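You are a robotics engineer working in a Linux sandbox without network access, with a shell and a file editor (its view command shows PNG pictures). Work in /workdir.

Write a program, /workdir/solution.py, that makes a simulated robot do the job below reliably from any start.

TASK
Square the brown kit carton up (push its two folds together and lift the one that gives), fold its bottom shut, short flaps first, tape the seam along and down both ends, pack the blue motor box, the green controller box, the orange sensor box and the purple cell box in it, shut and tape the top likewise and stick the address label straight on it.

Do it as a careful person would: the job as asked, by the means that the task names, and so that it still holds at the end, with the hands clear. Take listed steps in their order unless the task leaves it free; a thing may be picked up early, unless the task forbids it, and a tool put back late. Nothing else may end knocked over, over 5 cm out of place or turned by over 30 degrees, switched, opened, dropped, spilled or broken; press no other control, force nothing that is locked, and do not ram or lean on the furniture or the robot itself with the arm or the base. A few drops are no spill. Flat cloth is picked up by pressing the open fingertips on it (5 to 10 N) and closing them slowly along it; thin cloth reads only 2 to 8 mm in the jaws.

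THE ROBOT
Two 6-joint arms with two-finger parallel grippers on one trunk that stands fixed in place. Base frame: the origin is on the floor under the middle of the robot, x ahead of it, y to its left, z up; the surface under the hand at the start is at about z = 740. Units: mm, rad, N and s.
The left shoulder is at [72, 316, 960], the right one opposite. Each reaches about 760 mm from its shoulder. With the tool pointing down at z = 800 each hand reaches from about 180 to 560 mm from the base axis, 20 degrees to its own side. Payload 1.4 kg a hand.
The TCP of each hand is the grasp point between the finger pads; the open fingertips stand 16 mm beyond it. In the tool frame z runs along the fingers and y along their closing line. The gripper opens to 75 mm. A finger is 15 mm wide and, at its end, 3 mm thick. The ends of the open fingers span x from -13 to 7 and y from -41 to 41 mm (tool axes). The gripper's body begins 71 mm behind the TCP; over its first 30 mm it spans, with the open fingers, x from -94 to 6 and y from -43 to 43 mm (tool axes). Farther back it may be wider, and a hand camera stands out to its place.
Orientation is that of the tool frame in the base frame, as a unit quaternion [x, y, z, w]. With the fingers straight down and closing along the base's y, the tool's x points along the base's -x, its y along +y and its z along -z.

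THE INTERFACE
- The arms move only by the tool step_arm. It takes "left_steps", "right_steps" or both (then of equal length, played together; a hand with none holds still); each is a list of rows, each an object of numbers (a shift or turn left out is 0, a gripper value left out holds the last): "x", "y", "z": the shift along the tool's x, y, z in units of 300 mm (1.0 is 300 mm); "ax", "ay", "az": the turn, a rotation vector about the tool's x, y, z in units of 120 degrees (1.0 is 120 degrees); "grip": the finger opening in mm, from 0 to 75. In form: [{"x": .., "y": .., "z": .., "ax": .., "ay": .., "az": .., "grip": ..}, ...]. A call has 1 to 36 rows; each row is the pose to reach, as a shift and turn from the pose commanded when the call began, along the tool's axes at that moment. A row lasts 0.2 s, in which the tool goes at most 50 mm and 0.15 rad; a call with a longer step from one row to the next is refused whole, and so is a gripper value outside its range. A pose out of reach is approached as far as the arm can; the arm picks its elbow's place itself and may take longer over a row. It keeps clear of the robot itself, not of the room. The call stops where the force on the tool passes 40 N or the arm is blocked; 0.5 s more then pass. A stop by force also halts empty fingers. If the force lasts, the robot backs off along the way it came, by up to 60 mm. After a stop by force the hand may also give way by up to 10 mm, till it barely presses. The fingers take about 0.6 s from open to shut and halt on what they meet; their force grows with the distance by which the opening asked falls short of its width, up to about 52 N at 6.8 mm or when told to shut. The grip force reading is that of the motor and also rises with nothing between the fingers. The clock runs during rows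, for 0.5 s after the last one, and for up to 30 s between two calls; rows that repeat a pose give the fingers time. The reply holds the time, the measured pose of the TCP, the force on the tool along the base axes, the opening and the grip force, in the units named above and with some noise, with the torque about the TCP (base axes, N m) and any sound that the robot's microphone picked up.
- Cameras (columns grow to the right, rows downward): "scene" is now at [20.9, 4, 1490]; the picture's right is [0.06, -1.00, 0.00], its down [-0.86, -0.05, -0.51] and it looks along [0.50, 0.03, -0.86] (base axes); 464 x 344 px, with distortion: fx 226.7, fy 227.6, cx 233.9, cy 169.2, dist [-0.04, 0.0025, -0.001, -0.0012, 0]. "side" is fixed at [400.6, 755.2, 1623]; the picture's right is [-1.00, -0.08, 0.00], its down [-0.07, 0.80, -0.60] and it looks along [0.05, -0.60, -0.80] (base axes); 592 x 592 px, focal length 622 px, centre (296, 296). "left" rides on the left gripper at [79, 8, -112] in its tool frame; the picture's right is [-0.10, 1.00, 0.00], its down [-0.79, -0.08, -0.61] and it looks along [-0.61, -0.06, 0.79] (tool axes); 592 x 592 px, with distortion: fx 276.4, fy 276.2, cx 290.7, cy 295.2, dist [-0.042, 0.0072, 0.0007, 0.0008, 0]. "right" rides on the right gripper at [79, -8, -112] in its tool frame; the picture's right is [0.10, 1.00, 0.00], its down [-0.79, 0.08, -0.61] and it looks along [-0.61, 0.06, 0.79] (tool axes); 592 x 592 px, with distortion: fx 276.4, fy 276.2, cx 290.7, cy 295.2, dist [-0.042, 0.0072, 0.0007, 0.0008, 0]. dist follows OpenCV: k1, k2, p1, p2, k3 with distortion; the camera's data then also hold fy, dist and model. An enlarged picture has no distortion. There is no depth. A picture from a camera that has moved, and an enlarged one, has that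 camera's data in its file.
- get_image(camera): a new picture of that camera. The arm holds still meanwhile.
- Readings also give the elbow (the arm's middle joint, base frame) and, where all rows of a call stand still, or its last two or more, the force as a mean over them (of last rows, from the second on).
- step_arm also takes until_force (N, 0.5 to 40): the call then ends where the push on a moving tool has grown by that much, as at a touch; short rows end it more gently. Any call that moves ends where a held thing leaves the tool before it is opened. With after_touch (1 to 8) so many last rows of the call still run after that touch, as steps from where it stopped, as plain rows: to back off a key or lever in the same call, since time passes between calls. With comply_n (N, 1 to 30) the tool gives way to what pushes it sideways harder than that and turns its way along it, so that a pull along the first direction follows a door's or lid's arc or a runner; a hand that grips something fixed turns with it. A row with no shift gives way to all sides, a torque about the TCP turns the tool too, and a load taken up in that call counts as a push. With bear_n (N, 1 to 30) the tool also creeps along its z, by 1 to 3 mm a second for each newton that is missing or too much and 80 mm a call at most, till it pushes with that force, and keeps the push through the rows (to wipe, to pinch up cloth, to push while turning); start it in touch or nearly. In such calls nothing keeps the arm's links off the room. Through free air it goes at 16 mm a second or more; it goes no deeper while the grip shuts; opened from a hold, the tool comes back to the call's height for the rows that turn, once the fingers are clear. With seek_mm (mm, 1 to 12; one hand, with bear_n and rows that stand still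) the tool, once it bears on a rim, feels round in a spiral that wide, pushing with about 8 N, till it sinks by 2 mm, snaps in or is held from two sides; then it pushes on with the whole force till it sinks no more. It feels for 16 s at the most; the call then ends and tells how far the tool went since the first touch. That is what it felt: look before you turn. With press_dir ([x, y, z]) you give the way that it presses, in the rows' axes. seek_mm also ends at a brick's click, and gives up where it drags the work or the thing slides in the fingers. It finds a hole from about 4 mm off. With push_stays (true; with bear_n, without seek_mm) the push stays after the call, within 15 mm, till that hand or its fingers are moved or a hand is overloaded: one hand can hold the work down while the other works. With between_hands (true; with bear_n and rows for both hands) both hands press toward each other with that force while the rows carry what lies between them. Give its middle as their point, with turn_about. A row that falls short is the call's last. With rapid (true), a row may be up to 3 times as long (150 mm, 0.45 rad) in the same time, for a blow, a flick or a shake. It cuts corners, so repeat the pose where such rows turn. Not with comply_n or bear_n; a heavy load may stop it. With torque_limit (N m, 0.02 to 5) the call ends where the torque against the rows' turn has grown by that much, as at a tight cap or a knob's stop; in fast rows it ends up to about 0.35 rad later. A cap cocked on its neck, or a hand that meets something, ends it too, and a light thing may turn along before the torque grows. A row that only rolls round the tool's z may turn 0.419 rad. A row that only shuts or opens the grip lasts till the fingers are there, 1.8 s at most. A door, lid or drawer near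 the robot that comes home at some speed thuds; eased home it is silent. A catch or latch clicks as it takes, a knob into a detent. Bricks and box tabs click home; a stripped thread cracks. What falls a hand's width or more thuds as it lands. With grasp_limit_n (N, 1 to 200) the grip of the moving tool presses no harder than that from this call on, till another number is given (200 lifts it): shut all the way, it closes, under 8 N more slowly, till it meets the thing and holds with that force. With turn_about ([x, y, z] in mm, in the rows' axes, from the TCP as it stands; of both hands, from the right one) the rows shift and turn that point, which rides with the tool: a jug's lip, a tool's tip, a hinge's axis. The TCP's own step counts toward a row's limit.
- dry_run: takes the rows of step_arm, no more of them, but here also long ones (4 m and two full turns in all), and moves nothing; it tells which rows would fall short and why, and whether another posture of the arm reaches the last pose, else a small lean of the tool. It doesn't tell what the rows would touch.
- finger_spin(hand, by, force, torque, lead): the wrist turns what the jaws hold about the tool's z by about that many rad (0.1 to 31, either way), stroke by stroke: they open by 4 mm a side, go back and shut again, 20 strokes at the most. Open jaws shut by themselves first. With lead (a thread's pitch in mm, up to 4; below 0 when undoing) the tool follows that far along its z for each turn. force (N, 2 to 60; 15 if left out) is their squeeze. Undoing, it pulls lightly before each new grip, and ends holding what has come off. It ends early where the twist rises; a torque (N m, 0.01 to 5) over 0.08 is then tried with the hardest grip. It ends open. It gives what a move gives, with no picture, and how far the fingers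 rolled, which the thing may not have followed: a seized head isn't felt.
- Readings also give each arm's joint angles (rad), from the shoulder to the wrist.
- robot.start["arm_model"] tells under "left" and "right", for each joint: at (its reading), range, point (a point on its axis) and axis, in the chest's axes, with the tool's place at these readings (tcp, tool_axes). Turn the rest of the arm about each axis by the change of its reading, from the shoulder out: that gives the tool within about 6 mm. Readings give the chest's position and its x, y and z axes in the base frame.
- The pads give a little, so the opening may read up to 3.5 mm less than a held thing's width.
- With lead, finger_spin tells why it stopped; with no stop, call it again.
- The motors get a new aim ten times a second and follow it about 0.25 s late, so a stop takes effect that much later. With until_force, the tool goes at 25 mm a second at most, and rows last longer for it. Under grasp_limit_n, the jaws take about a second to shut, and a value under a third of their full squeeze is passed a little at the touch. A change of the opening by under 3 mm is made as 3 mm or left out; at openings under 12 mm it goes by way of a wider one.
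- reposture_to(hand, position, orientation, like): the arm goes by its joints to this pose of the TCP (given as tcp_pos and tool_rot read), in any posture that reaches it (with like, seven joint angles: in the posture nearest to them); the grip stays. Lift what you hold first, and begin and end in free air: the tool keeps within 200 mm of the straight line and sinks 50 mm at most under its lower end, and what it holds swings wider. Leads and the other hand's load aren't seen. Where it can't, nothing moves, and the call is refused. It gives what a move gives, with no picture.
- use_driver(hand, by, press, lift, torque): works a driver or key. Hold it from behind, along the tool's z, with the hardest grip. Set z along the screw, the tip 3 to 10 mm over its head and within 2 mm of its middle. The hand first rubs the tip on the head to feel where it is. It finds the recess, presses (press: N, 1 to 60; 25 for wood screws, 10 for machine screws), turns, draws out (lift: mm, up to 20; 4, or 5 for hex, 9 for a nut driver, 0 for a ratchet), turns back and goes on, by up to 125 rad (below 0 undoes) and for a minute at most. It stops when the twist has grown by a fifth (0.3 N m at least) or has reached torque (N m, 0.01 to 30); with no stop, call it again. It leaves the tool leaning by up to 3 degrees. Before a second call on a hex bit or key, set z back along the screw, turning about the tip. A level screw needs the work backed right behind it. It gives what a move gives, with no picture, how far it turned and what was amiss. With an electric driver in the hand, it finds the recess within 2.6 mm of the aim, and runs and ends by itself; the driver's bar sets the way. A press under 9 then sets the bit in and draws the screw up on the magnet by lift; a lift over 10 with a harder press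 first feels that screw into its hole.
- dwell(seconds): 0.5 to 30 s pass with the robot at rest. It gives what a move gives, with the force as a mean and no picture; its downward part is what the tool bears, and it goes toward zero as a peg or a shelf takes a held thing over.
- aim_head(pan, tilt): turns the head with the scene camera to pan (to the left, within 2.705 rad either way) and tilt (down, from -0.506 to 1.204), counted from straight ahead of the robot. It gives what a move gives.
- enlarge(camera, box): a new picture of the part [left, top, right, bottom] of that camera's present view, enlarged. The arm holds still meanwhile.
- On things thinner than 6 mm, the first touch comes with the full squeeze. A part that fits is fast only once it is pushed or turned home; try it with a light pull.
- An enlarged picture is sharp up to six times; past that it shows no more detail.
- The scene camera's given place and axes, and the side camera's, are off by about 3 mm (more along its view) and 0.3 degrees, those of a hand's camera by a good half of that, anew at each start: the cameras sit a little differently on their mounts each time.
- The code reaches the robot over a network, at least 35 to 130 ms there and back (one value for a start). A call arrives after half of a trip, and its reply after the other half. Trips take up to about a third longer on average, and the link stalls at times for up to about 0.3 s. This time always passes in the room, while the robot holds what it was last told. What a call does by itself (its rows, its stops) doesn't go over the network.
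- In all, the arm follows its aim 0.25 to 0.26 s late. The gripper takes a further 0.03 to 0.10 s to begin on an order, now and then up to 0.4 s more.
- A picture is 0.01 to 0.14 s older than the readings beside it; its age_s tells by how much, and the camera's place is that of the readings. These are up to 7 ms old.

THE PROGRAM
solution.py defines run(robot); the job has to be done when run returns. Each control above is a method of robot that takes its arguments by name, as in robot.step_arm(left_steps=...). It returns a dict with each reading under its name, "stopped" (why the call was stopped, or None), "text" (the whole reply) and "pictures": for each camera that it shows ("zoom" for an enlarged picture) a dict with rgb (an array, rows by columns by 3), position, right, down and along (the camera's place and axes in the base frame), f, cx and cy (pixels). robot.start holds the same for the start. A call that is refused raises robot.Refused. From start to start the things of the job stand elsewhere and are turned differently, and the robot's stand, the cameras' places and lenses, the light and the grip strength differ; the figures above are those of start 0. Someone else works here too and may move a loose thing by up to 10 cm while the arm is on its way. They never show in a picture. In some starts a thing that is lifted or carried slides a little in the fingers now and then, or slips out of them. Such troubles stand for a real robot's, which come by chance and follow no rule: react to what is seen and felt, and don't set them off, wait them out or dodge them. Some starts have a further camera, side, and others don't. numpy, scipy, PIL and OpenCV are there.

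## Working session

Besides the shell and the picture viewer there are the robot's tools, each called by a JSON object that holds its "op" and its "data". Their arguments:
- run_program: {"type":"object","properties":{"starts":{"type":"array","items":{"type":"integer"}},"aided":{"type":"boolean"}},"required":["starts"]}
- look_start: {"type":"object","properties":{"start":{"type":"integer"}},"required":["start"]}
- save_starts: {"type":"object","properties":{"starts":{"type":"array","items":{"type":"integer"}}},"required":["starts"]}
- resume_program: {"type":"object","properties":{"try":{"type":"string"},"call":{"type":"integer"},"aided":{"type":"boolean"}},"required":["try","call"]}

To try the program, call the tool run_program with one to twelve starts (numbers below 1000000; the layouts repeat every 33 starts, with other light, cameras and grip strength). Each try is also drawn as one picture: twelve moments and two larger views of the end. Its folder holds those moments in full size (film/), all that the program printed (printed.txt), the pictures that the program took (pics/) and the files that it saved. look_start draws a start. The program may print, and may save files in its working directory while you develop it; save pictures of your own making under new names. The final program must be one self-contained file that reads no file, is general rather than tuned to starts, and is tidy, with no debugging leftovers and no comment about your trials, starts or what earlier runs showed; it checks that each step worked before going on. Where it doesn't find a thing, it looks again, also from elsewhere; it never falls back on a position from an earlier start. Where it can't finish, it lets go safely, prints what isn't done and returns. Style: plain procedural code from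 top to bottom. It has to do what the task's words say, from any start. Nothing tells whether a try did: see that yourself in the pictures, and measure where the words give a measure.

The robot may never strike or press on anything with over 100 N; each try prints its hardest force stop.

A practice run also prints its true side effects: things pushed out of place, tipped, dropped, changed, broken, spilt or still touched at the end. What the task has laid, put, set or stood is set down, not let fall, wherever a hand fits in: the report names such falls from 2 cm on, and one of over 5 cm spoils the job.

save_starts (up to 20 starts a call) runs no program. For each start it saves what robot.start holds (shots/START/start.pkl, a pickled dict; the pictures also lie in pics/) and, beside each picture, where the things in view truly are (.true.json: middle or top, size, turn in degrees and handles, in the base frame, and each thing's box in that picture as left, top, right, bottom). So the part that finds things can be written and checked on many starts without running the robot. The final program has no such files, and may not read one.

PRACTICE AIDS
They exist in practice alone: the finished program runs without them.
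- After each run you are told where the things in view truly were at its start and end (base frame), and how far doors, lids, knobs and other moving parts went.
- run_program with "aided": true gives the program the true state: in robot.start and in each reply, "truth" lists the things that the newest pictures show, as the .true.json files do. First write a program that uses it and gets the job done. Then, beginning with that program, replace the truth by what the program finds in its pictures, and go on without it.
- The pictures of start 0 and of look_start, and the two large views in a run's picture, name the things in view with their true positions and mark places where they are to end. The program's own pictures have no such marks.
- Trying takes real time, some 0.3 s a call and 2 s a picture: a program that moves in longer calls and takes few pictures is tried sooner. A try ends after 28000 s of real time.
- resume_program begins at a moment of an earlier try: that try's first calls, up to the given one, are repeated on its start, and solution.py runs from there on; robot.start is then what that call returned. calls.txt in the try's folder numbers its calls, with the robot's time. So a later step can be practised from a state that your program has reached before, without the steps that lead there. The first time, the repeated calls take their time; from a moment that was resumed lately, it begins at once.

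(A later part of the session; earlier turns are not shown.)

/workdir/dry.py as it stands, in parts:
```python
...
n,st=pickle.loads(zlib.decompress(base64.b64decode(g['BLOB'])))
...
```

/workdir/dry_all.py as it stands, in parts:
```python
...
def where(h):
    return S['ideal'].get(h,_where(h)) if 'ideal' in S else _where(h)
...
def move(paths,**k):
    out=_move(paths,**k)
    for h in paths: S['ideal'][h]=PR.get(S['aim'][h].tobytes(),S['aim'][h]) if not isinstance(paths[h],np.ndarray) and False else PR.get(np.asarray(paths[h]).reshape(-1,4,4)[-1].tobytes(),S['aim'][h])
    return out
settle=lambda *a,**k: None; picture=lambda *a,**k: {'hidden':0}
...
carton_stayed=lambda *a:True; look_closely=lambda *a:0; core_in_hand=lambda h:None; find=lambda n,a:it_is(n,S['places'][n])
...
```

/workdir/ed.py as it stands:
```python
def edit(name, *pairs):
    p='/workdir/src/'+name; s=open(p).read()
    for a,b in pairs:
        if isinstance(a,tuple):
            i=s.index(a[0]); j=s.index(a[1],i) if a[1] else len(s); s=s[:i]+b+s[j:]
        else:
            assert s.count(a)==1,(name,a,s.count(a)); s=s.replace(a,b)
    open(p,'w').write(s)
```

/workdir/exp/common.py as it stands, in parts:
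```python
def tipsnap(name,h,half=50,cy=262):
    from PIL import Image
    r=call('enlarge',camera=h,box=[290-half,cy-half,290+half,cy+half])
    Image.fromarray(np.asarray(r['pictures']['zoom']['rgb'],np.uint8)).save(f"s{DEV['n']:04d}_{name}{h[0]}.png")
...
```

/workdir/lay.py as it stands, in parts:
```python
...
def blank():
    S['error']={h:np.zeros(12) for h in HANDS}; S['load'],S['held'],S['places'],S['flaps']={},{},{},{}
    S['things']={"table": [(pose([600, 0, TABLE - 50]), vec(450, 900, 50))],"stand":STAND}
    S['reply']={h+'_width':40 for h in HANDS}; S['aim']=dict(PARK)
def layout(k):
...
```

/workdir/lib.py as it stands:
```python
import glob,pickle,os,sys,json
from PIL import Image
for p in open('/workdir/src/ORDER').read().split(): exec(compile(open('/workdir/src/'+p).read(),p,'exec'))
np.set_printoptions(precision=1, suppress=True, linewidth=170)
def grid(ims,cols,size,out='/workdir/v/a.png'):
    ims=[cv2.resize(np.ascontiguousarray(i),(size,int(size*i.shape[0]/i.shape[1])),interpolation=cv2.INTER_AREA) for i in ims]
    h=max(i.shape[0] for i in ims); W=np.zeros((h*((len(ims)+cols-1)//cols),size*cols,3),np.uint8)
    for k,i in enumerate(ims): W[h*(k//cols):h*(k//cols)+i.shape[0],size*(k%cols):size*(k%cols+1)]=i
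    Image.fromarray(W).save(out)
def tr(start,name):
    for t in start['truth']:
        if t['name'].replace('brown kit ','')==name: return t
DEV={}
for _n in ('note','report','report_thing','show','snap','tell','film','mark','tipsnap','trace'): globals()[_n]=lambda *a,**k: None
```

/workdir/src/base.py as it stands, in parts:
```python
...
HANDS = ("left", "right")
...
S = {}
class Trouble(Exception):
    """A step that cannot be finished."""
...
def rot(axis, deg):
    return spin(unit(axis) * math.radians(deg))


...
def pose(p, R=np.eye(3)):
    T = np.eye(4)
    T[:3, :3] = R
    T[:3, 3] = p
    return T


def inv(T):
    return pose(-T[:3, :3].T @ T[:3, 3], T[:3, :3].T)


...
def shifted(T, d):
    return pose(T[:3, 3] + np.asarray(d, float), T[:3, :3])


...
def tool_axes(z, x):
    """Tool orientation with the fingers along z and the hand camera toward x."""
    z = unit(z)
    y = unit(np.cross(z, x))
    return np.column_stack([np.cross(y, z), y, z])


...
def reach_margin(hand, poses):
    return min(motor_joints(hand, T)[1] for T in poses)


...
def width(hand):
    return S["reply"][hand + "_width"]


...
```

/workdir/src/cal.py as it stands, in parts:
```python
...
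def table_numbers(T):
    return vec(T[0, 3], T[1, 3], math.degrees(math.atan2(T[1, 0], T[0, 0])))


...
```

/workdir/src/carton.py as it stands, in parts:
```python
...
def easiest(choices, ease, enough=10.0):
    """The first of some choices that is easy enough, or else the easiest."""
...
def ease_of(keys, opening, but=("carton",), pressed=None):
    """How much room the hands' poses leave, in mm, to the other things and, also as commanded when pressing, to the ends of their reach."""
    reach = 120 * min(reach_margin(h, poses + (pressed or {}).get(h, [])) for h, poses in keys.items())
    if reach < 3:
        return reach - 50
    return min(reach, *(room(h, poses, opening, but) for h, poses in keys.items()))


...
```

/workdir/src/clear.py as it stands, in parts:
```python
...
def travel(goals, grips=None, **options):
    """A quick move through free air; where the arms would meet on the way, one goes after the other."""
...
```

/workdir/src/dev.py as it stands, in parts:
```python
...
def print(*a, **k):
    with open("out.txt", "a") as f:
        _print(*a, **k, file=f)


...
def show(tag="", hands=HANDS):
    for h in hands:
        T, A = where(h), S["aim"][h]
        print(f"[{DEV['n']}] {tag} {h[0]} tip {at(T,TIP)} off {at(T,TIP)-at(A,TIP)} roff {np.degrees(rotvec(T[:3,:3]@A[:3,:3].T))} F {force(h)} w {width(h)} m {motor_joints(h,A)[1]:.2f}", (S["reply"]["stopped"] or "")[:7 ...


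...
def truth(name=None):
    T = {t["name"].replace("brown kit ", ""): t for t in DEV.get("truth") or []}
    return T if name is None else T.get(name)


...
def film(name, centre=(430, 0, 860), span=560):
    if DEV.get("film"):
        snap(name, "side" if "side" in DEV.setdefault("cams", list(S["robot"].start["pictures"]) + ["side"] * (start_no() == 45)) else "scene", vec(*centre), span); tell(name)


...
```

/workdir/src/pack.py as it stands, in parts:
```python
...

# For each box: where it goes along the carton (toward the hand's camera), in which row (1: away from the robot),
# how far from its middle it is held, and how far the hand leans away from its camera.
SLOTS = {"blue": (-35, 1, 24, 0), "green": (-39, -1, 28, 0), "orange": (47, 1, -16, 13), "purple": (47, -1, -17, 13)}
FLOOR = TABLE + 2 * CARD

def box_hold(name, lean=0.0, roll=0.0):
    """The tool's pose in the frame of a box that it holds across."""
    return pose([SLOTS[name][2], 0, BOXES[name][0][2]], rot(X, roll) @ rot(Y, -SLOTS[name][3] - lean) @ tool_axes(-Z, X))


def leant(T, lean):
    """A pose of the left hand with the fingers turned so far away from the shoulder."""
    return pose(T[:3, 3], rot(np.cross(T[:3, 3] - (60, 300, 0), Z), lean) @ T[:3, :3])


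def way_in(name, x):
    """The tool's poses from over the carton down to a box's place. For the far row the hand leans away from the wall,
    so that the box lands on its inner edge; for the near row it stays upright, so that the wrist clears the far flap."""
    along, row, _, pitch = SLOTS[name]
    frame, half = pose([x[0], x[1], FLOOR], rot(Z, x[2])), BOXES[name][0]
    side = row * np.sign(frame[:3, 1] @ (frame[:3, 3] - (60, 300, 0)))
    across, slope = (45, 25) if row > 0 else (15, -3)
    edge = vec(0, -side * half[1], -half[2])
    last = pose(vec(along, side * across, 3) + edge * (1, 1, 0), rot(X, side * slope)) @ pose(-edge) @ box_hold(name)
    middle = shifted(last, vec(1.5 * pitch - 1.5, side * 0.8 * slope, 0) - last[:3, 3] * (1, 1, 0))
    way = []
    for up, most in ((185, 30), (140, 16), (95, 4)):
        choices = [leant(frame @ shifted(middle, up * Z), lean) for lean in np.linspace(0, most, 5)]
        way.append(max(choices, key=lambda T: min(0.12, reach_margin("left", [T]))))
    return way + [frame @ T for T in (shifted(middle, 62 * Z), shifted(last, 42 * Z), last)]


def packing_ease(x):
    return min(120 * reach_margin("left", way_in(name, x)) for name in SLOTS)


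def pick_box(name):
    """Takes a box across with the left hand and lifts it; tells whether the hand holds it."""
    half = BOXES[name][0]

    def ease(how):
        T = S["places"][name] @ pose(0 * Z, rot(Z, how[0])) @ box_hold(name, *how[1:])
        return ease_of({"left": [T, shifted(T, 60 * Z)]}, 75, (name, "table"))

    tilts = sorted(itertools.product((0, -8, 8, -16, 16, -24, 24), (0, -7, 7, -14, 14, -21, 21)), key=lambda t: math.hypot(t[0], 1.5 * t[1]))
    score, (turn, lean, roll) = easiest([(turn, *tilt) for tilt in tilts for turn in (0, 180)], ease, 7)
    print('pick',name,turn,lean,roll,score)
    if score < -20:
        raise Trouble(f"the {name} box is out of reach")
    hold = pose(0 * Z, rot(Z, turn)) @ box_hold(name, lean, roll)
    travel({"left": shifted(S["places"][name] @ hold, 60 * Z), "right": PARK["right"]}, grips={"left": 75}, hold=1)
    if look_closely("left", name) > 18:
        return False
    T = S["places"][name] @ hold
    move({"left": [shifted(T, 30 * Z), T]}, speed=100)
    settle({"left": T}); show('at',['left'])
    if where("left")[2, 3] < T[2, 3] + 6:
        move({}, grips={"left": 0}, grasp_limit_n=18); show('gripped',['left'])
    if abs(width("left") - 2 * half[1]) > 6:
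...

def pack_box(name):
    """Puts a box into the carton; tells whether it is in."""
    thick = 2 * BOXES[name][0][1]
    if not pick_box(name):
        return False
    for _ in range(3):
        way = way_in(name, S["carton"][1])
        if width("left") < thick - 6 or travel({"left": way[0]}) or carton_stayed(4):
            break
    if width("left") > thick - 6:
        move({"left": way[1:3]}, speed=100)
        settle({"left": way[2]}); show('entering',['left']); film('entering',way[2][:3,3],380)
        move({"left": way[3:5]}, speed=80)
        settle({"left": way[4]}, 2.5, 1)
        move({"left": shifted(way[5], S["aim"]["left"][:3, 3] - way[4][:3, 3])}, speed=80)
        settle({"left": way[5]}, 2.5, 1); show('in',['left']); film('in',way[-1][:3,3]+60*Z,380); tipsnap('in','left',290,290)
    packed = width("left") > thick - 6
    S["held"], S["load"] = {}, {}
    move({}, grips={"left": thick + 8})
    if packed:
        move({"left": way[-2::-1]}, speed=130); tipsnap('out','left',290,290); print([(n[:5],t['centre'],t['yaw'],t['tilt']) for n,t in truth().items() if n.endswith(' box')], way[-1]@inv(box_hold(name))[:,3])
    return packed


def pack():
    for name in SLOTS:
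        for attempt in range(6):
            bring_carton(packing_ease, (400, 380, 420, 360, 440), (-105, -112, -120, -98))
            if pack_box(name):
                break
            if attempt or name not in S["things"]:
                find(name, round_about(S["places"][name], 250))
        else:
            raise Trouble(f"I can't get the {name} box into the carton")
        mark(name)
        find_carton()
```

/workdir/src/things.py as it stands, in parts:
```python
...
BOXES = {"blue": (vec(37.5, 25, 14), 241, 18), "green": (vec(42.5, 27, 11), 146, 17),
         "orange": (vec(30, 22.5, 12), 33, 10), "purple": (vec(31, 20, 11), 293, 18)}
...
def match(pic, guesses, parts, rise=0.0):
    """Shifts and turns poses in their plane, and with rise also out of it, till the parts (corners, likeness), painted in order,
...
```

```bash
cd /workdir; cat > p1.py <<'E'
import glob,re,sys,ast,numpy as np
def arr(s): return np.array([float(x) for x in s.split()])
rows={}
for d in sorted(sum([glob.glob(f'runs/{r}_*') for r in sys.argv[1:]],[])):
    k=0;out=''
    for l in open(d+'/out.txt').read().split('\n'):
        m=re.search(r'SEEN upright \[(.*?)\]',l)
        if m: x=arr(m[1])
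        m=re.match(r'pick (\w+)',l)
        if m: name=m[1]
        m=re.search(r'\] in l tip \[(.*?)\] off \[(.*?)\]',l)
        if m: tip,off=arr(m[1]),arr(m[2])
        if l.startswith("[('") and ')] [' in l:
            B={b[0].strip():b for b in ast.literal_eval(l[:l.index(')] [')+2])}
            b=B.get(name[:5])
            a=np.radians(x[2]%180-180); u=np.array([np.cos(a),np.sin(a)]); w=np.array([-u[1],u[0]])
            if b: c=np.array(b[1][:2])-x[:2]; out+=' | %s %4.0f %4.0f t%2d z%4.0f o%3.0f'%(name[0],c@u,c@w,b[3],tip[2],off[2])
            else: out+=' | %s      hidden   z%4.0f o%3.0f'%(name[0],tip[2],off[2])
    if out: print(d[5:8],d[-3:],out)
E
python3 p1.py 091 093 094
```

```text
091 198  | b  -30   48 t 4 z 772 o  5 | g  -38  -16 t 0 z 755 o  6 | o   50   41 t 0 z 767 o  8 | p   51  -14 t 0 z 755 o  5
091 204  | b  -34   36 t 6 z 772 o  3 | g  -40  -21 t 0 z 774 o 23 | o   47   40 t 0 z 768 o  9 | p   47  -22 t 0 z 755 o  6
091 212  | b  -26   45 t 5 z 773 o  4 | g  -29  -20 t 5 z 756 o  4 | o   55   42 t 0 z 766 o  6 | p   57  -19 t 0 z 756 o  5
091 215  | b  -29   42 t 5 z 772 o  4 | g  -39  -26 t 0 z 755 o  4 | o   49   36 t 0 z 767 o  9 | p   53  -20 t 0 z 756 o  6
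091 216  | b  -28   44 t 6 z 773 o  5 | g  -34  -15 t 0 z 776 o 25 | o   58   47 t 0 z 769 o 11 | p   58  -14 t 0 z 756 o  6
091 220  | b  -30   37 t 7 z 771 o  4 | g  -37  -19 t 0 z 774 o 24 | o   50   43 t 2 z 768 o 10 | p   50  -20 t 0 z 756 o  6
091 225  | b  -42   38 t 0 z 772 o  4 | g  -38  -16 t 0 z 772 o 22 | o   46   40 t 0 z 766 o  6 | p   51  -17 t 0 z 754 o  4
091 226  | b  -32   41 t 5 z 770 o  3 | g  -38  -16 t 0 z 774 o 25 | o   52   42 t 0 z 766 o  6 | p   52  -16 t 0 z 756 o  4
091 230  | b  -41   40 t 0 z 772 o  3 | g  -35  -27 t 5 z 773 o 24 | o   53   43 t 0 z 766 o  8 | p   51  -13 t 0 z 757 o  7
093 232  | b  -35   35 t 5 z 771 o  2 | g  -43  -14 t 0 z 773 o 25 | o   45   39 t 0 z 767 o  7 | p   47  -20 t 0 z 754 o  4
093 233  | b  -26   43 t 4 z 778 o 16 | g  -31  -17 t 4 z 762 o 14 | o   49   43 t 0 z 770 o 11 | p   52  -20 t 0 z 760 o 14
093 234  | b  -31   41 t 5 z 773 o  4 | g  -38  -21 t 0 z 754 o  3 | o   50   39 t 0 z 767 o  8 | p   54  -19 t 0 z 757 o  5
093 235  | b   62  -38 t 0 z 771 o  8 | g   43   16 t 0 z 760 o 18 | o  -31  -51 t 6 z 784 o 27
093 238  | b  -35   46 t 5 z 771 o  3 | g  -41  -16 t 0 z 756 o  4 | o   46   46 t 0 z 767 o  7 | p   47  -17 t 0 z 754 o  2
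093 239  | b  -32   44 t 6 z 772 o  4 | g  -38  -17 t 0 z 754 o  3 | o   46   40 t 0 z 766 o  7 | p   50  -17 t 0 z 754 o  4
093 240  | b  -34   38 t 6 z 772 o  5 | g  -38  -18 t 0 z 777 o 27 | o   56   44 t 0 z 771 o 15 | p   51  -20 t 0 z 755 o  7
093 243  | b  -28   43 t11 z 773 o  6 | g  -40  -17 t 2 z 756 o  5 | o   54   44 t 4 z 769 o 10 | p   50  -19 t 2 z 756 o  6
094 277  | b  -36   32 t 5 z 769 o -0 | g  -40  -23 t 5 z 776 o 27 | o   49   39 t 0 z 772 o 14 | p   47  -23 t 0 z 757 o  9
094 279  | b  -33   44 t 5 z 769 o  2 | g  -35  -14 t 5 z 773 o 23 | o   51   48 t 0 z 767 o  8 | p   51  -13 t 0 z 756 o  5
094 280  | b  -34   42 t 5 z 773 o  5 | g  -37  -20 t 5 z 755 o  5 | o   48   43 t 0 z 767 o 10 | p   49  -19 t 0 z 756 o  6
094 283  | b  -31   49 t 5 z 771 o  4 | g  -42  -13 t 0 z 763 o 12 | o   55   46 t 0 z 766 o  6 | p   51  -13 t 0 z 756 o  5
094 285  | b  -28   41 t 8 z 773 o  2 | g  -37  -20 t 0 z 756 o  4 | o   51   37 t 2 z 768 o  6 | p   56  -20 t 0 z 756 o  4
094 288  | b  -34   37 t 5 z 773 o  5 | g  -25  -15 t34 z 786 o 44 | o   50   46 t 0 z 773 o 16 | p   60  -15 t28 z 776 o 26
094 289  | b  -35   45 t 5 z 771 o  3 | g  -41  -17 t 0 z 755 o  3 | o   44   42 t 0 z 768 o  7 | p   49  -15 t 0 z 754 o  4
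094 290  | b  -30   45 t 4 z 770 o  3 | g  -38  -16 t 0 z 754 o  4 | o   49   47 t 0 z 767 o  6 | p   50  -14 t 0 z 757 o  5
094 294  | b  -30   39 t 5 z 772 o  4 | g  -36  -24 t 5 z 755 o  3 | o   52   41 t 0 z 767 o  7 | p   51  -21 t 0 z 755 o  5
094 295  | b  -33   42 t 6 z 772 o  4 | g  -38  -19 t 0 z 772 o 25 | o   51   39 t 0 z 765 o  6 | p   50  -18 t 0 z 754 o  4
```

```bash
cd /workdir; sed -n 1,37p src/square.py; sed -n 78,207p src/square.py
```

```text
# ---------------------------------------------------------------- sliding the carton with the fingertips

EDGE = vec(6, 0, 16)
OTHER = {"left": "right", "right": "left"}


def leaning(u, inward, ahead=0.0):
    """Fingers down, leaning along u and closing along it, with the camera toward the robot."""
    return rot(u, ahead) @ tool_axes(math.tan(math.radians(inward)) * u - Z, np.cross(u, Z))


def from_side(hand, u, lean, ahead):
    """Fingers pointing down, inward from the hand's own side and a little ahead, with the camera outward."""
    inward = SIDE[hand] * u
    return rot(u, ahead) @ tool_axes(math.sin(math.radians(lean)) * inward - math.cos(math.radians(lean)) * Z, -inward)


def foot_of(x):
    """The spot under the middle of the lying carton's lowest wall, and the way along that wall."""
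    u = heading(x[2])[0]
    return vec(x[0], x[1], TABLE) - SHORT / 2 * math.cos(math.radians(x[3])) * u, u


def tip_on_carton(hand, stance, x, ahead, lean, across):
    """A fingertip's pose on top of the flat carton, or else on a wall at the hand's own side, and the way that it presses."""
    o, u = foot_of(x)
    s, w = SIDE[hand], np.cross(Z, u)
    if stance == "lying" and x[3] < 45:
        return tip_pose(o + (10 + across) * w + (20 - 90 * s) * u + (10 - 2 * s) * Z, leaning(u, s * (10 + lean), ahead)), -Z
    if stance == "lying":
        return tip_pose(o - s * (HALF[0] + 2) * u + 16 * Z, leaning(u, s * (35 + lean / 2), ahead)), s * u
    spot = vec(x[0], x[1], TABLE + (95 if stance == "bottom up" else 80)) + s * (HALF[1] + 2) * w
    return tip_pose(spot, from_side(hand, heading(0.4 * x[2] - 90 + 12 * s)[0], 48 + lean / 2, ahead)), -s * w


def slide_till(ease, places, least=8):
    """Slides the carton with the fingertips to the first of some places where a step is easy, if it isn't where it stands."""
    stance, x = S["carton"]
    carton_is(stance, x - vec(0, 0, 180 * round((x[2] - places[0][2]) / 180), 0))

    def easy(x):
        return min(carton_room(stance, x), ease(x))

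    if easy(S["carton"][1]) > least:
        return
    best, goal = easiest([vec(*place, x[3]) for place in places], easy, least + 8)
    print('slide till',x,goal,best)
    for _ in range(6):
        if easy(S["carton"][1]) > min(least - 3, best - 6):
            return
        slide_with_tips(vec(*goal[:3], S["carton"][1][3]))
    if easy(S["carton"][1]) < -30:
        raise Trouble("I can't slide the carton to where I can work on it")


# ---------------------------------------------------------------- squaring the carton up

def fold_poses(x, hand, height=8.0):
    """For the hand that swings a short wall up: the other hand's pose as a stop at the foot, its own at an angle of the wall, and the way to its side."""
    o, u = foot_of(x)
    out = -SIDE[hand] * u

    def arc(angle, hinge=o + (LONG / 2 + 2) * out + height * Z):
        swung = math.cos(math.radians(angle)) * out + math.sin(math.radians(angle)) * Z
        return tip_pose(hinge + SHORT * swung - min(5, angle / 2.4) * Z, leaning(u, 35 * SIDE[hand]))

    return tip_pose(o - 118 * out, leaning(u, -35 * SIDE[hand])), arc, out


def swinging(x):
    """The hand that has to swing the walls toward the square, and the angle at which its wall stands."""
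    return ("left", 180 - x[3]) if x[3] > 90 else ("right", x[3] * (x[3] > 8))


def squaring_ease(x):
    hand, start = swinging(x)
    stop, arc, out = fold_poses(x, hand, 2 if start else 8)
    first = shifted(arc(start), 8 * out)
    keys = {OTHER[hand]: [shifted(stop, 90 * Z), stop, shifted(stop, 120 * Z - 100 * out)], hand: [shifted(first, 60 * Z), first, arc(98), arc(140)]}
    pressed = {OTHER[hand]: [pressing(OTHER[hand], stop, 16 * out - 23 * Z)],
               hand: [pressing(hand, arc(start), -np.interp(start, (5, 25), (32, 11)) * out), pressing(hand, arc(140), -2 * out - 12 * Z)]}
    return ease_of(keys, 0, ("carton", "table"), pressed)


def swing_walls(over, height):
    """Pushes the two folds together, lifts the one that gives and takes it over past the square, so that the carton stays up.
    Tells how that went."""
    x = S["carton"][1]
    hand, start = swinging(x)
    other = OTHER[hand]
    stop, arc, out = fold_poses(x, hand, 2 if start else height)
    first = shifted(arc(start), (14 if start else 6) * out)
    travel({other: shifted(stop, 90 * Z), hand: shifted(first, 60 * Z)}, grips={h: 0 for h in HANDS})
    if not carton_stayed(4):
        return "moved"
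    if move({other: [shifted(stop, 15 * Z), shifted(stop, -5 * Z)], hand: [shifted(first, 15 * Z), first]}, speed=90):
        back_off()
        find_carton()
        return "blocked"
    settle({hand: first}, 0.8)
    lag = (S["aim"][hand][:3, 3] - first[:3, 3]) * Z
    stop = tip_pose(at(where(other), TIP), stop[:3, :3])
    move({other: pressing(other, stop, -20 * Z), hand: pressing(hand, shifted(arc(start), lag - 8 * out), (-1 if start else -3) * out)}, speed=70)
    hinge = at(where(hand), TIP) - at(arc(start, 0 * Z), TIP)
    show('touch'); print('start',start,'hinge',(hinge-foot_of(x)[0])@out,hinge[2],'stop',(at(stop,TIP)-foot_of(x)[0])@out,at(stop,TIP)[2])

    def both(angle, push):
        T = arc(angle, hinge)
        return {other: pressing(other, stop, push / 2 * out - (12 + push / 3) * Z), hand: pressing(hand, T, push * unit(at(stop, TIP) - at(T, TIP)))}

    def span():
        return np.linalg.norm(at(where(hand), TIP) - at(where(other), TIP))

    flat = span()
    for steps in (((0, 30), (4.5, 32)), ((8, 31), (13, 28), (20, 22), (25, 17)), ((45, 10),), ((45, 22),), ((70, 7), (92, 5))):
        steps = [step for step in steps if step[0] >= start]
        if not steps or (steps == [(45, 22)] and (start or span() < flat - 12)):
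            continue
        stopped = together([both(*step) for step in steps], speed=90)
        angle, push = steps[-1]
        show(f'arc{steps[-1:]} {span()-flat:.1f}',[hand])
        slipped = not start and angle < 10 and span() < flat - 40
        stiff = steps == [(45, 22)] and span() > flat - 12
        if stiff and not stopped:
            together([both(*step) for step in ((25, 8), (13, 8), (0, 4))], speed=90)
        if stopped or slipped or stiff:
            back_off()
            find_carton()
            return "slipped" if slipped else "stiff"
    hinge = at(where(hand), TIP) - at(arc(91, 0 * Z), TIP)
    move({other: pressing(other, stop, 3 * out - 10 * Z), hand: [pressing(hand, arc(98, hinge), -a * out - b * Z) for a, b in ((4.5, 4), (3, 14))]}, speed=70)
    if where(hand)[2, 3] < arc(98, hinge)[2, 3] - 20:
        back_off()
        carton_is("lying", [*foot_of(x)[0][:2], x[2], 90])
        find_carton()
        return "fallen"
    stop = where(other)
    move({other: [stop, shifted(stop, 30 * Z - 20 * out), shifted(stop, 120 * Z - 100 * out)]}, speed=150)
    move({hand: [pressing(hand, arc(angle, hinge), -2 * out - 12 * Z) for angle in (110, 121, over)]}, speed=70); show('over',[hand]); film('over')
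    call("dwell", seconds=6)
    move({hand: [arc(over, hinge)] + [shifted(arc(angle, hinge), 6 * Z) for angle in (120, 105, 90)]}, speed=80)
    back_off([hand])
    carton_is("lying", [*foot_of(x)[0][:2], x[2], 90])
    find_carton()
    return "swung"


def square_up():
    over, height, least = 133.0, 8.5, 8
    for _ in range(9):
        x = S["carton"][1]
        middle = foot_of(x * (0, 0, 0, 1) + (0, 0, -90, 0))[0][1]
        places = [(a, b - middle, yaw) for a in (445, 425, 465, 405, 485) for b in range(-40, 121, 10) for yaw in (-90, -84, -78, -100, -70)]
        slide_till(squaring_ease, sorted(places, key=lambda p: abs(p[0] - 445) + abs(p[1] + middle - 10) + 3 * abs(p[2] + 90)), least)
        hand = swinging(S["carton"][1])[0]
        outcome = swing_walls(over, height)
        angle = S["carton"][1][3]
        if abs(angle - 90) < 4.5:
            return
        height += {"slipped": -2.5, "stiff": 2.0}.get(outcome, 0)
        least += 12 * (outcome == "blocked")
        if outcome == "swung" and abs(angle - 90) < 25:
            over = np.clip(over + SIDE[hand] * (angle - 90), 122, 146)
    if abs(angle - 90) > 10:
        raise Trouble("the carton doesn't stay square")
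```

```bash
cd /workdir; cat runs/09[0-4]_*/log.txt | grep -o "stopped=[^|]*" | sed 's/[0-9.]\+/N/g' | cut -c1-110 | sort | uniq -c | sort -rn | head; grep -l "slip\|left the" runs/09*/log.txt | head
```

```text
  18487 stopped=None 
     12 stopped=stopped in row N (left hand): the arm was blocked (hand on something outside); the commanded pose is n
      3 stopped=stopped in row N (right hand): the held thing left the tool; the commanded pose is now the measured on
      2 stopped=stopped in row N (right hand): the arm was blocked; the commanded pose is now the measured one 
      2 stopped=stopped in row N (left hand): the held thing left the tool; the commanded pose is now the measured one
      2 stopped=stopped in row N (left hand): the force on the tool passed its limit at N N (the readings are from aft
      1 stopped=stopped in row N (left hand): the arm was blocked (forearm on something outside); the commanded pose i
runs/091_start204/log.txt
runs/093_start232/log.txt
runs/094_start279/log.txt
runs/094_start283/log.txt
```

```bash
cd /workdir; cat > /tmp/e.py <<'E'
import sys; sys.path.insert(0,'/workdir')
from ed import edit
edit('pack.py',
('''SLOTS = {"blue": (-35, 1, 24, 0), "green": (-39, -1, 28, 0), "orange": (47, 1, -16, 13), "purple": (47, -1, -17, 13)}''',
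 '''SLOTS = {"blue": (54, 1, -23, 13), "green": (-42, 1, 31, 0), "orange": (47, -1, -16, 13), "purple": (-31, -1, 20, 0)}'''),
('def way_in(name, x):','def way_in(name, x, aside=0.0):'),
('''    across, slope = (45, 25) if row > 0 else (15, -3)
''','''    along += aside * np.sign(along)
    across, slope = (73 - half[1], 25) if row > 0 else (42 - half[1] + aside, -3)
'''),
(('def pack_box(name):','def pack():'),
'''def lower_box(way):
    """Takes the held box down into the carton; tells whether it has come down to the floor."""
    move({"left": way[1:3]}, speed=100)
    settle({"left": way[2]}); show('entering',['left'])
    move({"left": way[3:5]}, speed=80)
    settle({"left": way[4]}, 2.5, 1)
    move({"left": shifted(way[5], S["aim"]["left"][:3, 3] - way[4][:3, 3])}, speed=80)
    settle({"left": way[5]}, 2.5, 1); show('in',['left']); print('high',where("left")[2, 3] - way[5][2, 3]); film('in',way[-1][:3,3]+60*Z,380)
    return where("left")[2, 3] < way[5][2, 3] + 13


def pack_box(name):
    """Puts a box into the carton, a little farther out if it lands on another; tells whether it is in."""
    thick = 2 * BOXES[name][0][1]
    if not pick_box(name):
        return False
    for aside in (0, 3, 6):
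        for _ in range(3):
            way = way_in(name, S["carton"][1], aside)
            if width("left") < thick - 6 or travel({"left": way[0]}) or carton_stayed(4):
                break
        packed = width("left") > thick - 6
        if not packed or lower_box(way) or aside == 6 or width("left") < thick - 6:
            break
        move({"left": way[-2::-1]}, speed=130)
    S["held"], S["load"] = {}, {}
    move({}, grips={"left": thick + 8})
    if packed:
        move({"left": way[-2::-1]}, speed=130); tipsnap('out','left',290,290); print([(n[:5],t['centre'],t['yaw'],t['tilt']) for n,t in truth().items() if n.endswith(' box')], way[-1]@inv(box_hold(name))[:,3])
    return packed


'''))
E
python3 /tmp/e.py; cat dry_all.py; cat dry.py | head -70
```

```text
"""dry_all.py k...: the whole job after the survey on an ideal robot."""
exec(open("/workdir/lib.py").read()); exec(open("/workdir/lay.py").read().replace("from lib import *",""))
import time, traceback, builtins
class R:
    class Refused(Exception): pass
    def __init__(s): s.T={h:chain(h,motor_joints(h,PARK[h])[0])[2] for h in HANDS}; s.w={h:75. for h in s.T}; s.t=0; s.start=s.reply()
    def reply(s):
        r={'t':s.t,'stopped':None,'text':'heard: rip snap','pictures':{}}
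        for h,T in s.T.items(): r.update({h+'_tcp_pos':T[:3,3].tolist(),h+'_tool_rot':Rotation.from_matrix(T[:3,:3]).as_quat().tolist(),h+'_wrist_force':[0,0,0],h+'_torque':[0,0,0],h+'_width':s.w[h],h+'_finger_force':0})
        return r
    def held(s,h):
        p=s.T[h][:3,3]; P=S['places']
        for n,(half,*_) in BOXES.items():
            if n in S['things'] and np.linalg.norm(P[n][:3,3]-p)<55: return 2*half[1]-1
        return 22 if p[2]<800 else 3
    def step_arm(s,**k):
        DEV['n']+=1
        for h in s.T:
            rows=k.get(h+'_steps')
            if not rows: continue
            P=[s.T[h]@pose(np.array([r['x'],r['y'],r['z']])*300,spin(np.array([r['ax'],r['ay'],r['az']])*math.radians(120))) for r in rows]
            gaps=[gap(a,b) for a,b in zip([s.T[h]]+P,P)]; f=3 if k.get('rapid') else 1
            if not(max(d for d,a in gaps)<=50*f and max(a for d,a in gaps)<=0.15*f): raise s.Refused(str(('too long',h,max(d for d,a in gaps),max(a for d,a in gaps))))
            s.T[h]=P[-1]; s.w[h]=rows[-1].get('grip',s.w[h]); nr=len(rows)
            if s.w[h]==0 and 'grasp_limit_n' in k: s.w[h]=s.held(h)
        s.t+=0.2*nr+0.5
        return s.reply()
    def __getattr__(s,name): return lambda **k: s.reply()
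_where=where
def where(h):
    return S['ideal'].get(h,_where(h)) if 'ideal' in S else _where(h)
_pressing,_move=pressing,move
PR={}
def pressing(h,T,push,point=TIP,most=175.0):
    A=_pressing(h,T,push,point,most); PR[A.tobytes()]=T; return A
def move(paths,**k):
    out=_move(paths,**k)
    for h in paths: S['ideal'][h]=PR.get(S['aim'][h].tobytes(),S['aim'][h]) if not isinstance(paths[h],np.ndarray) and False else PR.get(np.asarray(paths[h]).reshape(-1,4,4)[-1].tobytes(),S['aim'][h])
    return out
settle=lambda *a,**k: None; picture=lambda *a,**k: {'hidden':0}
find_carton=lambda *a,**k: travel(PARK)
carton_stayed=lambda *a:True; look_closely=lambda *a:0; core_in_hand=lambda h:None; find=lambda n,a:it_is(n,S['places'][n])
see_label=lambda *a:None; label_seen=lambda T:(T,1); truth=lambda *a:{}
def trace(): builtins.print('   ',[(f.name,f.lineno) for f in traceback.extract_tb(sys.exc_info()[2])][1:])
def print(*a):
    if isinstance(a[0],str) and (a[0].startswith('[') or a[0] in ('tip','start','label before')) or not isinstance(a[0],str): return
    builtins.print('  ',*[round(x,1) if isinstance(x,float) else x for x in a])
for k in map(int,sys.argv[1:]):
    t=time.time(); S.clear(); DEV['n']=0; blank(); r=R(); begin(r); keep={n:S[n] for n in ('reply','aim')}; T=layout(k); S.update(keep); S['ideal']={}
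    carton_is("lying", [*table_numbers(T @ pose([SHORT / 2, 0, 0])), 2]); builtins.print('== layout',k)
    STEPS=(('gun',lambda:bring_gun(gun_rest)),)+STEPS[1:]
    work(); builtins.print('   sim %.0f s, calls %d, real %.0f'%(r.t,DEV['n'],time.time()-t),flush=True)
#!/usr/bin/env python3
"""dry.py: runs solution.py (with a BLOB) on an ideal robot; prints the least reach margin of each call."""
import runpy, numpy as np, os, sys, pickle, zlib, base64, math
from scipy.spatial.transform import Rotation
os.makedirs('/tmp/dry',exist_ok=True); os.chdir('/tmp/dry')
for f in os.listdir('.'): os.remove(f)
g={'__name__':'sol'}; exec(compile(open('/workdir/solution.py').read(),'solution.py','exec'),g)
n,st=pickle.loads(zlib.decompress(base64.b64decode(g['BLOB'])))
class R:
    class Refused(Exception): pass
    def __init__(s): s.T={h:st['sent'][h].copy() for h in g['HANDS']}; s.w={h:75. for h in s.T}; s.t=0; s.start=s.reply(); s.n=0
    def reply(s):
        r={'t':s.t,'stopped':None,'text':'heard: rip snap','pictures':{}}
        for h,T in s.T.items(): r.update({h+'_tcp_pos':T[:3,3].tolist(),h+'_tool_rot':Rotation.from_matrix(T[:3,:3]).as_quat().tolist(),h+'_wrist_force':[0,0,0],h+'_torque':[0,0,0],h+'_width':s.w[h],h+'_finger_force':0})
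        return r
    def held(s,h):
        p=s.T[h][:3,3]; P=g['S']['places']
        for n,(half,*_) in g['BOXES'].items():
            if n in g['S']['things'] and np.linalg.norm(P[n][:3,3]-p)<45: return 2*half[1]-1
        return 22 if p[2]<790 else 3
    def step_arm(s,**k):
        out=[]
        for h in s.T:
            rows=k.get(h+'_steps')
            if not rows: continue
            P=[s.T[h]@g['pose'](np.array([r['x'],r['y'],r['z']])*300,g['spin'](np.array([r['ax'],r['ay'],r['az']])*math.radians(120))) for r in rows]
            gaps=[g['gap'](a,b) for a,b in zip([s.T[h]]+P,P)]; f=3 if k.get('rapid') else 1
            assert max(d for d,a in gaps)<=50*f and max(a for d,a in gaps)<=0.15*f,('too long',h,max(d for d,a in gaps),max(a for d,a in gaps))
            q,m=min((g['joints_for'](h,T) for T in P),key=lambda c:c[1]); s.T[h]=P[-1]; s.w[h]=rows[-1].get('grip',s.w[h]); nr=len(rows)
            if s.w[h]==0 and 'grasp_limit_n' in k: s.w[h]=s.held(h)
            if m<0.06 or '-v' in sys.argv: out.append(f"{h[0]} m {m:.2f} q {np.degrees(q).round()}")
        s.t+=0.2*nr+0.5
        if out: print(g['DEV']['n']+1,*out)
        return s.reply()
    def __getattr__(s,name): return lambda **k: s.reply()
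for name in ('film','survey','find_easel','snap','tipsnap','views','tell','show','gshow','gunpic','mark','note','settle'): g[name]=lambda *a,**k: None
g['find_carton']=lambda *a,**k:g['travel'](g['PARK']); g['carton_stayed']=lambda *a:True; g['look_closely']=lambda *a:0; g['gun_in_hand']=lambda h:None; g['find']=lambda n,a:g['it_is'](n,g['S']['places'][n])
g['print']=print; g['picture']=lambda *a,**k: None; g['gun_truth']=lambda: g['pose']([428,-266,769],g['rot']([0,0,1],60))@g['pose']([141.5,-50.5,0]); g['truth']=lambda *a: {}
r=R()
try: g['run'](r); print('dry ok, t %.0f'%r.t)
except g['Trouble'] as e:
    import traceback; print('TROUBLE',e,[ (f.name,f.line[:70]) for f in traceback.extract_tb(e.__traceback__)[1:3]])
```

```bash
cd /workdir; grep -h "left the tool" runs/09[0-4]_*/log.txt -H | cut -c1-120; (python3 dry_all.py $(seq 0 2 32) > /tmp/da.txt 2>&1 &) ; python3 dry_all.py $(seq 1 2 31) > /tmp/db.txt 2>&1; sleep 25; cat /tmp/da.txt /tmp/db.txt | grep -E "==|pick|stop|beyond|Error|tight" | awk '/==/{printf "\n%s",$3; next} /pick/{printf " %s:%s", substr($2,1,1),$NF; next} {printf " [%s]", substr($0,1,50)}'
```

```text
runs/091_start204/log.txt:#519 step_arm {'right_steps': 1, 'grasp_limit_n': 20} real 2852.6 stopped=stopped in row 1 (ri
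runs/093_start232/log.txt:#450 step_arm {'right_steps': 1, 'grasp_limit_n': 20} real 3492.0 stopped=stopped in row 1 (ri
runs/094_start279/log.txt:#463 step_arm {'right_steps': 1, 'grasp_limit_n': 20} real 3255.4 stopped=stopped in row 1 (ri
runs/094_start283/log.txt:#265 step_arm {'left_steps': 3} real 1749.3 stopped=stopped in row 3 (left hand): the held thi
runs/094_start283/log.txt:#278 step_arm {'left_steps': 3} real 1802.4 stopped=stopped in row 3 (left hand): the held thi

0 b:11.7 g:6.0 o:7.2 p:6.0
2 b:-82.6 [   I have to stop: the blue box is out of reach. N] 1:55)]
4 [   beyond reach right [398.5 -67.5 837.6] [ 19.2  ] b:10.2 g:6.0 o:7.2 p:6.0
6 b:11.1 g:6.0 o:7.2 p:6.0
8 [   beyond reach left [360.5 193.8 847.4] [ -2.5  3] [   beyond reach left [354.8 183.7 851. ] [ -1.6  3] [   beyond reach left [349.1 173.5 854.6] [ -0.6  3] b:10.2 g:6.0 o:7.2 p:6.0
10 b:10.2 g:3.3 o:7.2 p:6.0
12 b:11.2 g:6.0 o:7.2 p:6.0
14 b:10.2 g:6.0 o:7.2 p:6.0
16 [   beyond reach right [398.5 -67.5 837.6] [ 19.2  ] b:10.2 g:6.0 o:7.2 p:6.0
18 b:10.2 g:6.0 o:5.5 p:5.3
20 b:10.2 g:6.0 o:7.2 p:6.0
22 b:11.2 g:5.3 o:7.2 p:6.0
24 [   beyond reach right [398.5 -67.5 837.6] [ 19.2  ] b:10.2 g:6.0 o:7.2 p:6.0
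26 b:10.2 g:6.0 o:7.2 p:6.0
28 b:10.2 g:6.0 o:7.2 p:6.0
30 b:10.2 g:6.0 o:7.2 p:6.0
1 [   beyond reach right [ 385.  -111.9  831. ] [ 13.] [   beyond reach right [ 382.4 -105.4  835.2] [ 13.] [   beyond reach right [379.8 -98.8 839.3] [ 14.6  ] b:10.2 g:6.0 o:7.2 p:6.0
3 [   beyond reach left [322.8 191.4 846.1] [ -6.1  2] [   beyond reach left [325.  182.7 846.1] [ -3.1  2] [   beyond reach left [321.8 175.6 850.4] [ -2.4  2] b:10.2 g:6.0 o:7.2 p:6.0
5 b:10.2 g:3.9 o:7.2 p:6.0
7 b:10.2 g:6.0 o:7.2 p:6.0
9 b:11.2 g:6.0 o:6.0 p:6.0
11 [   beyond reach right [406.6 -69.7 832.9] [ 20.1  ] [   beyond reach right [398.5 -57.2 838.3] [ 21.3  ] [   beyond reach right [398.5 -70.1 837.4] [ 18.7  ] [   beyond reach right [392.4 -69.  840. ] [ 18.2  ] [   beyond reach right [386.3 -67.9 842.5] [ 17.6  ] b:10.2 g:6.0 o:7.2 p:6.0
13 b:10.2 g:6.0 o:7.2 p:6.0
15 b:11.2 g:6.0 o:7.2 p:6.0
17 b:10.2 g:6.0 o:7.2 p:6.0
19 b:10.2 g:6.0 o:7.1 p:6.0
21 [   beyond reach right [ 340.2 -111.5  856.4] [ 12.] b:10.2 g:6.0 o:7.2 p:6.0
23 b:10.2 g:6.0 o:7.2 p:6.0
25 [   beyond reach left [379.1 178.3 847.6] [  0.7  3] [   beyond reach left [372.5 167.5 851. ] [  1.7  3] [   beyond reach left [365.9 156.8 854.4] [  2.7  3] [   beyond reach right [364.2 -70.7 862.7] [ 18.7  ] b:10.2 g:6.0 o:7.2 p:6.0
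27 [   tight route left -1000 22] [   beyond reach left [414.5 258.  864.8] [ -19.   ] [   beyond reach left [414.5 258.  864.8] [ -19.   ] [   beyond reach left [414.5 258.  864.8] [ -19.   ] [   beyond reach left [414.5 258.  864.8] [ -19.   ] [   beyond reach left [414.5 258.  864.8] [ -19.   ] [   beyond reach left [414.5 258.  864.8] [ -19.   ] [   beyond reach left [414.5 258.  864.8] [ -19.   ] [   beyond reach left [414.5 258.  864.8] [ -19.   ] [   beyond reach left [414.5 258.  864.8] [ -19.   ] [   beyond reach left [414.5 258.  864.8] [ -19.   ] [   beyond reach left [414.5 258.  864.8] [ -19.   ] [   beyond reach left [414.5 258.  864.8] [ -19.   ] [   beyond reach left [414.5 258.  864.8] [ -19.   ] [   beyond reach left [414.5 258.  864.8] [ -19.   ] [   beyond reach left [414.5 258.  864.8] [ -19.   ] [   beyond reach left [414.5 258.  864.8] [ -19.   ] [   beyond reach left [414.5 258.  864.8] [ -19.   ] [   beyond reach left [414.5 258.  864.8] [ -19.   ] [   beyond reach left [414.5 258.  864.8] [ -19.   ] [   beyond reach left [414.5 258.  864.8] [ -19.   ] [   beyond reach left [414.5 258.  864.8] [ -19.   ] [   beyond reach left [414.5 258.  864.8] [ -19.   ] [   beyond reach left [414.5 258.  864.8] [ -19.   ] [   beyond reach left [414.5 258.  864.8] [ -19.   ] [   beyond reach left [414.5 258.  864.8] [ -19.   ] b:10.2 g:3.9 o:7.2 p:6.0
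29 b:10.2 g:6.0 o:7.7 p:6.0
31 [   beyond reach left [373.3 158.  847.4] [  6.2  3] [   beyond reach left [367.3 147.3 851.7] [  7.1  3] [   beyond reach left [361.3 136.7 856. ] [  8.1  3] b:10.2 g:6.0 o:7.2 p:6.0
```

```bash
cd /workdir; cat lay.py | head -40; cat > p2.py <<'E'
from lay import *
for k in range(33):
    S.clear(); blank(); S['error']={h:np.zeros(12) for h in HANDS}; layout(k)
    out=''
    for name in BOXES:
        P=S['places'][name]; res=[]
        for off in (-23,25):
          best=(-999,)
          for lean in sorted(range(-40,41,4),key=abs):
            for roll in (0,-7,7,-14,14,-21,21):
              for turn in (0,180):
                T=P@pose(0*Z,rot(Z,turn))@pose([off,0,BOXES[name][0][2]],rot(X,roll)@rot(Y,-lean)@tool_axes(-Z,X))
                m=120*reach_margin('left',[T,shifted(T,60*Z)])
                if min(m,5)>best[0]+1e-9: best=(min(m,5),lean,roll,turn)
              if best[0]>=5: break
            if best[0]>=5: break
          res.append(best)
        if any(r[0]<5 or r[1] or r[2] for r in res): out+=f" {name[0]} {table_numbers(P).round()} {[tuple(round(v) for v in r) for r in res]}"
    if out: print(k,out)
E
python3 p2.py | cut -c1-260
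```

```text
from lib import *
A=pickle.load(open('/workdir/v/all.pkl','rb'))
def blank():
    S['error']={h:np.zeros(12) for h in HANDS}; S['load'],S['held'],S['places'],S['flaps']={},{},{},{}
    S['things']={"table": [(pose([600, 0, TABLE - 50]), vec(450, 900, 50))],"stand":STAND}
    S['reply']={h+'_width':40 for h in HANDS}; S['aim']=dict(PARK)
def layout(k):
    blank(); L=A[k]; r=np.random.default_rng(k)
    f=L['address label']; it_is('label',pose(f['centre'],rot(Z,f['yaw']+90)))
    g=L.get('red tape gun') or {'centre':[f['centre'][0]-55+r.uniform(-25,25),f['centre'][1]+160+r.uniform(-10,25),769],'yaw':r.uniform(-7,8)}
    it_is('gun',pose(g['centre'],rot(Z,g['yaw']))@pose([141.5,-50.5,0]))
    for n in L:
        if n.endswith(' box') and 'goal' not in n: it_is(n.split()[0],pose(L[n]['centre'],rot(Z,L[n]['yaw']+90)))
    note_board()
    if os.path.exists('/workdir/v/edges.pkl'):
        E,F=pickle.load(open('/workdir/v/edges.pkl','rb')); S['edge']=E[k]; S['things']['easel']=F[k]
        foot=at(F[k][0][0],[-20,0,-150])[0]
        if foot>E[k]+440: S['things']['easel']=[(shifted(F[k][0][0],(E[k]+400-foot)*X),F[k][0][1])]
    c=L.get('brown kit carton') or {'centre':[450,60,742],'yaw':-90}
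    T=on_table([*c['centre'][:2],c['yaw']])
    if 'red tape gun' not in L:
        balls=lambda G:np.column_stack([at(G,GUN_BALLS[:,:3]),GUN_BALLS[:,3]])*(1,1,0,1)+(0,0,745,0)
        while distance(balls(S['places']['gun']),list(panels(T,2).values()))<20: it_is('gun',shifted(S['places']['gun'],-4*Y))
    return T
def plan(extra=(),balls=(),text=''):
    """A plan of the table: x up, y left."""
    im=np.full((330,640,3),255,np.uint8); P=lambda p:np.int32(np.stack([320-np.asarray(p)[...,1]*0.45,330-(np.asarray(p)[...,0]-100)*0.45],-1))
    cv2.line(im,P([S['edge'],700]),P([S['edge'],-700]),(0,0,0),1)
    for y in range(-600,601,100): cv2.line(im,P([100,y]),P([830,y]),(225,225,225),1)
    for x in range(200,801,100): cv2.line(im,P([x,700]),P([x,-700]),(225,225,225),1)
    for name,blocks in list(S['things'].items())+list(extra):
        if name=='table': continue
        col={'gun':(220,0,0),'carton':(170,110,40),'label':(0,0,200),'board':(200,160,0)}.get(name,(90,90,90))
        for T,half,*r in blocks:
            if r: cv2.circle(im,P(T[:3,3]),int(r[0]*.45),col,1)
            else: cv2.polylines(im,[cv2.convexHull(P(at(T,CORNERS*half)))],True,col,1)
    for b in balls:
        if b[2]-b[3]<820: cv2.circle(im,P(b),max(1,int(b[3]*.45)),(0,160,0),1)
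    cv2.putText(im,text,(4,14),0,0.45,(0,0,0),1); return im
2  b [603. 323.   2.] [(5, -24, 0, 180), (5, -12, 0, 180)] g [599. 223.  -5.] [(5, -24, 0, 180), (5, -12, 0, 180)]
6  b [519. 365.  -4.] [(5, -4, 0, 180), (5, 0, 0, 180)]
9  o [ 546.  174. -179.] [(5, -8, 21, 0), (5, 0, 7, 0)] p [ 535.  273. -168.] [(5, -4, 14, 0), (5, 0, 0, 0)]
11  p [541. 404. 149.] [(5, 0, -14, 0), (5, 0, 0, 0)]
12  g [499. 429.  41.] [(5, 0, 7, 180), (5, 0, 0, 180)]
18  p [570. 257. 126.] [(5, 0, -14, 0), (5, 0, -7, 0)]
19  o [ 543.  269. -159.] [(5, 0, 21, 0), (5, 0, 0, 0)]
22  g [555. 453.  66.] [(5, 0, 21, 180), (5, 0, 7, 180)]
29  p [ 504.  479. -179.] [(5, -4, -7, 0), (5, 0, 0, 0)]
```

```bash
cd /workdir; cat > /tmp/e.py <<'E'
import sys; sys.path.insert(0,'/workdir')
from ed import edit
edit('pack.py',
(('# For each box:','FLOOR ='),
 '''# Two ways to fill the carton. For each box: where it goes along the carton (toward the hand's camera), in which row (1: away from
# the robot), how far from its middle it is held, and how far the hand leans away from its camera.
PLANS = ({"blue": (54, 1, -23, 13), "green": (-42, 1, 31, 0), "orange": (47, -1, -16, 13), "purple": (-31, -1, 20, 0)},
         {"blue": (-35, 1, 24, 0), "green": (-39, -1, 28, 0), "orange": (47, 1, -16, 13), "purple": (47, -1, -17, 13)})
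'''),
(('def box_hold','def leant'),
'''def box_hold(name, turn=0.0, lean=0.0, roll=0.0):
    """The tool's pose in the frame of a box that it holds across."""
    _, _, along, pitch = S["slots"][name]
    return pose(0 * Z, rot(Z, turn)) @ pose([along, 0, BOXES[name][0][2]], rot(X, roll) @ rot(Y, -pitch - lean) @ tool_axes(-Z, X))


def best_hold(name):
    """How easily a box can be taken where it lies, and the turn, lean and roll of the hand for that."""
    def ease(how):
        T = S["places"][name] @ box_hold(name, *how)
        return ease_of({"left": [T, shifted(T, 60 * Z)]}, 75, (name, "table"))

    tilts = sorted(itertools.product((0, -8, 8, -16, 16, -24, 24), (0, -7, 7, -14, 14, -21, 21)), key=lambda t: math.hypot(t[0], 1.5 * t[1]))
    return easiest([(turn, *tilt) for tilt in tilts for turn in (0, 180)], ease, 5)


'''),
('= SLOTS[name]\n','= S["slots"][name]\n'),
('(73 - half[1], 25)','(74 - half[1], 25)'),
('for name in SLOTS)','for name in BOXES)'),
(('    half = BOXES[name][0]\n\n    def ease(how):','    travel({"left": shifted(S["places"][name] @ hold'),
'''    half, (score, how) = BOXES[name][0], best_hold(name)
    print('pick',name,*how,PLANS.index(S["slots"]),score)
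    if score < -20:
        raise Trouble(f"the {name} box is out of reach")
    hold = box_hold(name, *how)
'''),
(('''    settle({"left": way[5]}, 2.5, 1); show('in\'''','def pack_box'),
'''    print('high',where("left")[2, 3] - way[5][2, 3])
    if where("left")[2, 3] > way[5][2, 3] + 13:
        return False
    settle({"left": way[5]}, 2.5, 1); show('in',['left']); film('in',way[-1][:3,3]+60*Z,380)
    return True


'''),
('''def pack():
    for name in SLOTS:
''','''def pack():
    def ease(slots):
        S["slots"] = slots
        return min(min(score, 5) - abs(how[1]) / 2 for score, how in map(best_hold, BOXES))

    S["slots"] = easiest(PLANS, ease, -1)[1]
    for name in BOXES:
'''))
E
python3 /tmp/e.py; grep -n SLOTS src/*.py; (python3 dry_all.py 2 6 9 10 > /tmp/da.txt 2>&1 &) ; python3 dry_all.py 19 22 5 27 > /tmp/db.txt 2>&1; sleep 5; cat /tmp/da.txt /tmp/db.txt | grep -E "==|pick|stop|Error|tight|gun to" | cut -c1-100
```

```text
== layout 2
   gun to [ 427.7 -354.3   72. ] 10.7
   pick blue 180 -16 0 1 11.0
   pick green 180 -16 0 1 5.0
   pick orange 180 -8 0 1 7.2
   pick purple 180 -8 0 1 5.2
   gun to [ 615.6 -349.    -1. ] 10.7
== layout 6
   gun to [ 389.2 -371.6   60. ] 10.3
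   pick blue 180 0 0 1 12.0
   pick green 180 0 0 1 6.0
   pick orange 180 0 0 1 6.2
   pick purple 180 -8 0 1 5.2
   gun to [ 555.7 -296.8   -3. ] 10.3
== layout 9
   gun to [ 446.2 -399.6   60. ] 11.9
   pick blue 0 -8 0 0 11.2
   pick green 0 0 0 0 6.0
   pick orange 0 -24 0 0 6.0
   pick purple 0 0 0 0 6.0
   gun to [ 582.7 -414.4    2. ] 11.9
== layout 10
   gun to [ 361.1 -458.6   48. ] 7.7
   pick blue 0 0 0 0 10.2
   pick green 0 24 0 0 3.3
   pick orange 0 0 0 0 6.2
   pick purple 0 0 0 0 6.0
   gun to [ 573.4 -338.6    5.4] 7.7
== layout 19
   gun to [ 475.7 -398.3   72. ] 11.8
   pick blue 0 0 0 0 10.2
   pick green 0 0 0 0 6.0
   pick orange 0 -24 0 0 7.1
   pick purple 0 0 0 0 6.0
   gun to [ 654.7 -346.8   -3. ] 11.8
== layout 22
   gun to [ 488.2 -387.6   60. ] 6.2
   pick blue 180 -8 0 0 11.2
   pick green 180 -8 0 0 5.3
   pick orange 180 0 0 0 6.2
   pick purple 0 0 0 0 6.0
   gun to [ 655.1 -306.3   -5.7] 9.2
== layout 5
   gun to [ 370.1 -475.6   48. ] 9.3
   pick blue 0 0 0 0 10.2
   pick green 0 16 0 0 3.9
   pick orange 0 0 0 0 6.2
   pick purple 0 0 0 0 6.0
   gun to [ 542.4 -422.4    0.7] 9.3
== layout 27
   gun to [ 331.7 -201.3   72. ] -22.5
   tight route left -1000 22
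   pick blue 0 0 0 0 10.2
   pick green 0 16 0 0 3.9
   pick orange 0 0 0 0 6.2
   pick purple 0 0 0 0 6.0
   gun to [ 473.2 -317.1   -5.2] -14.6
```

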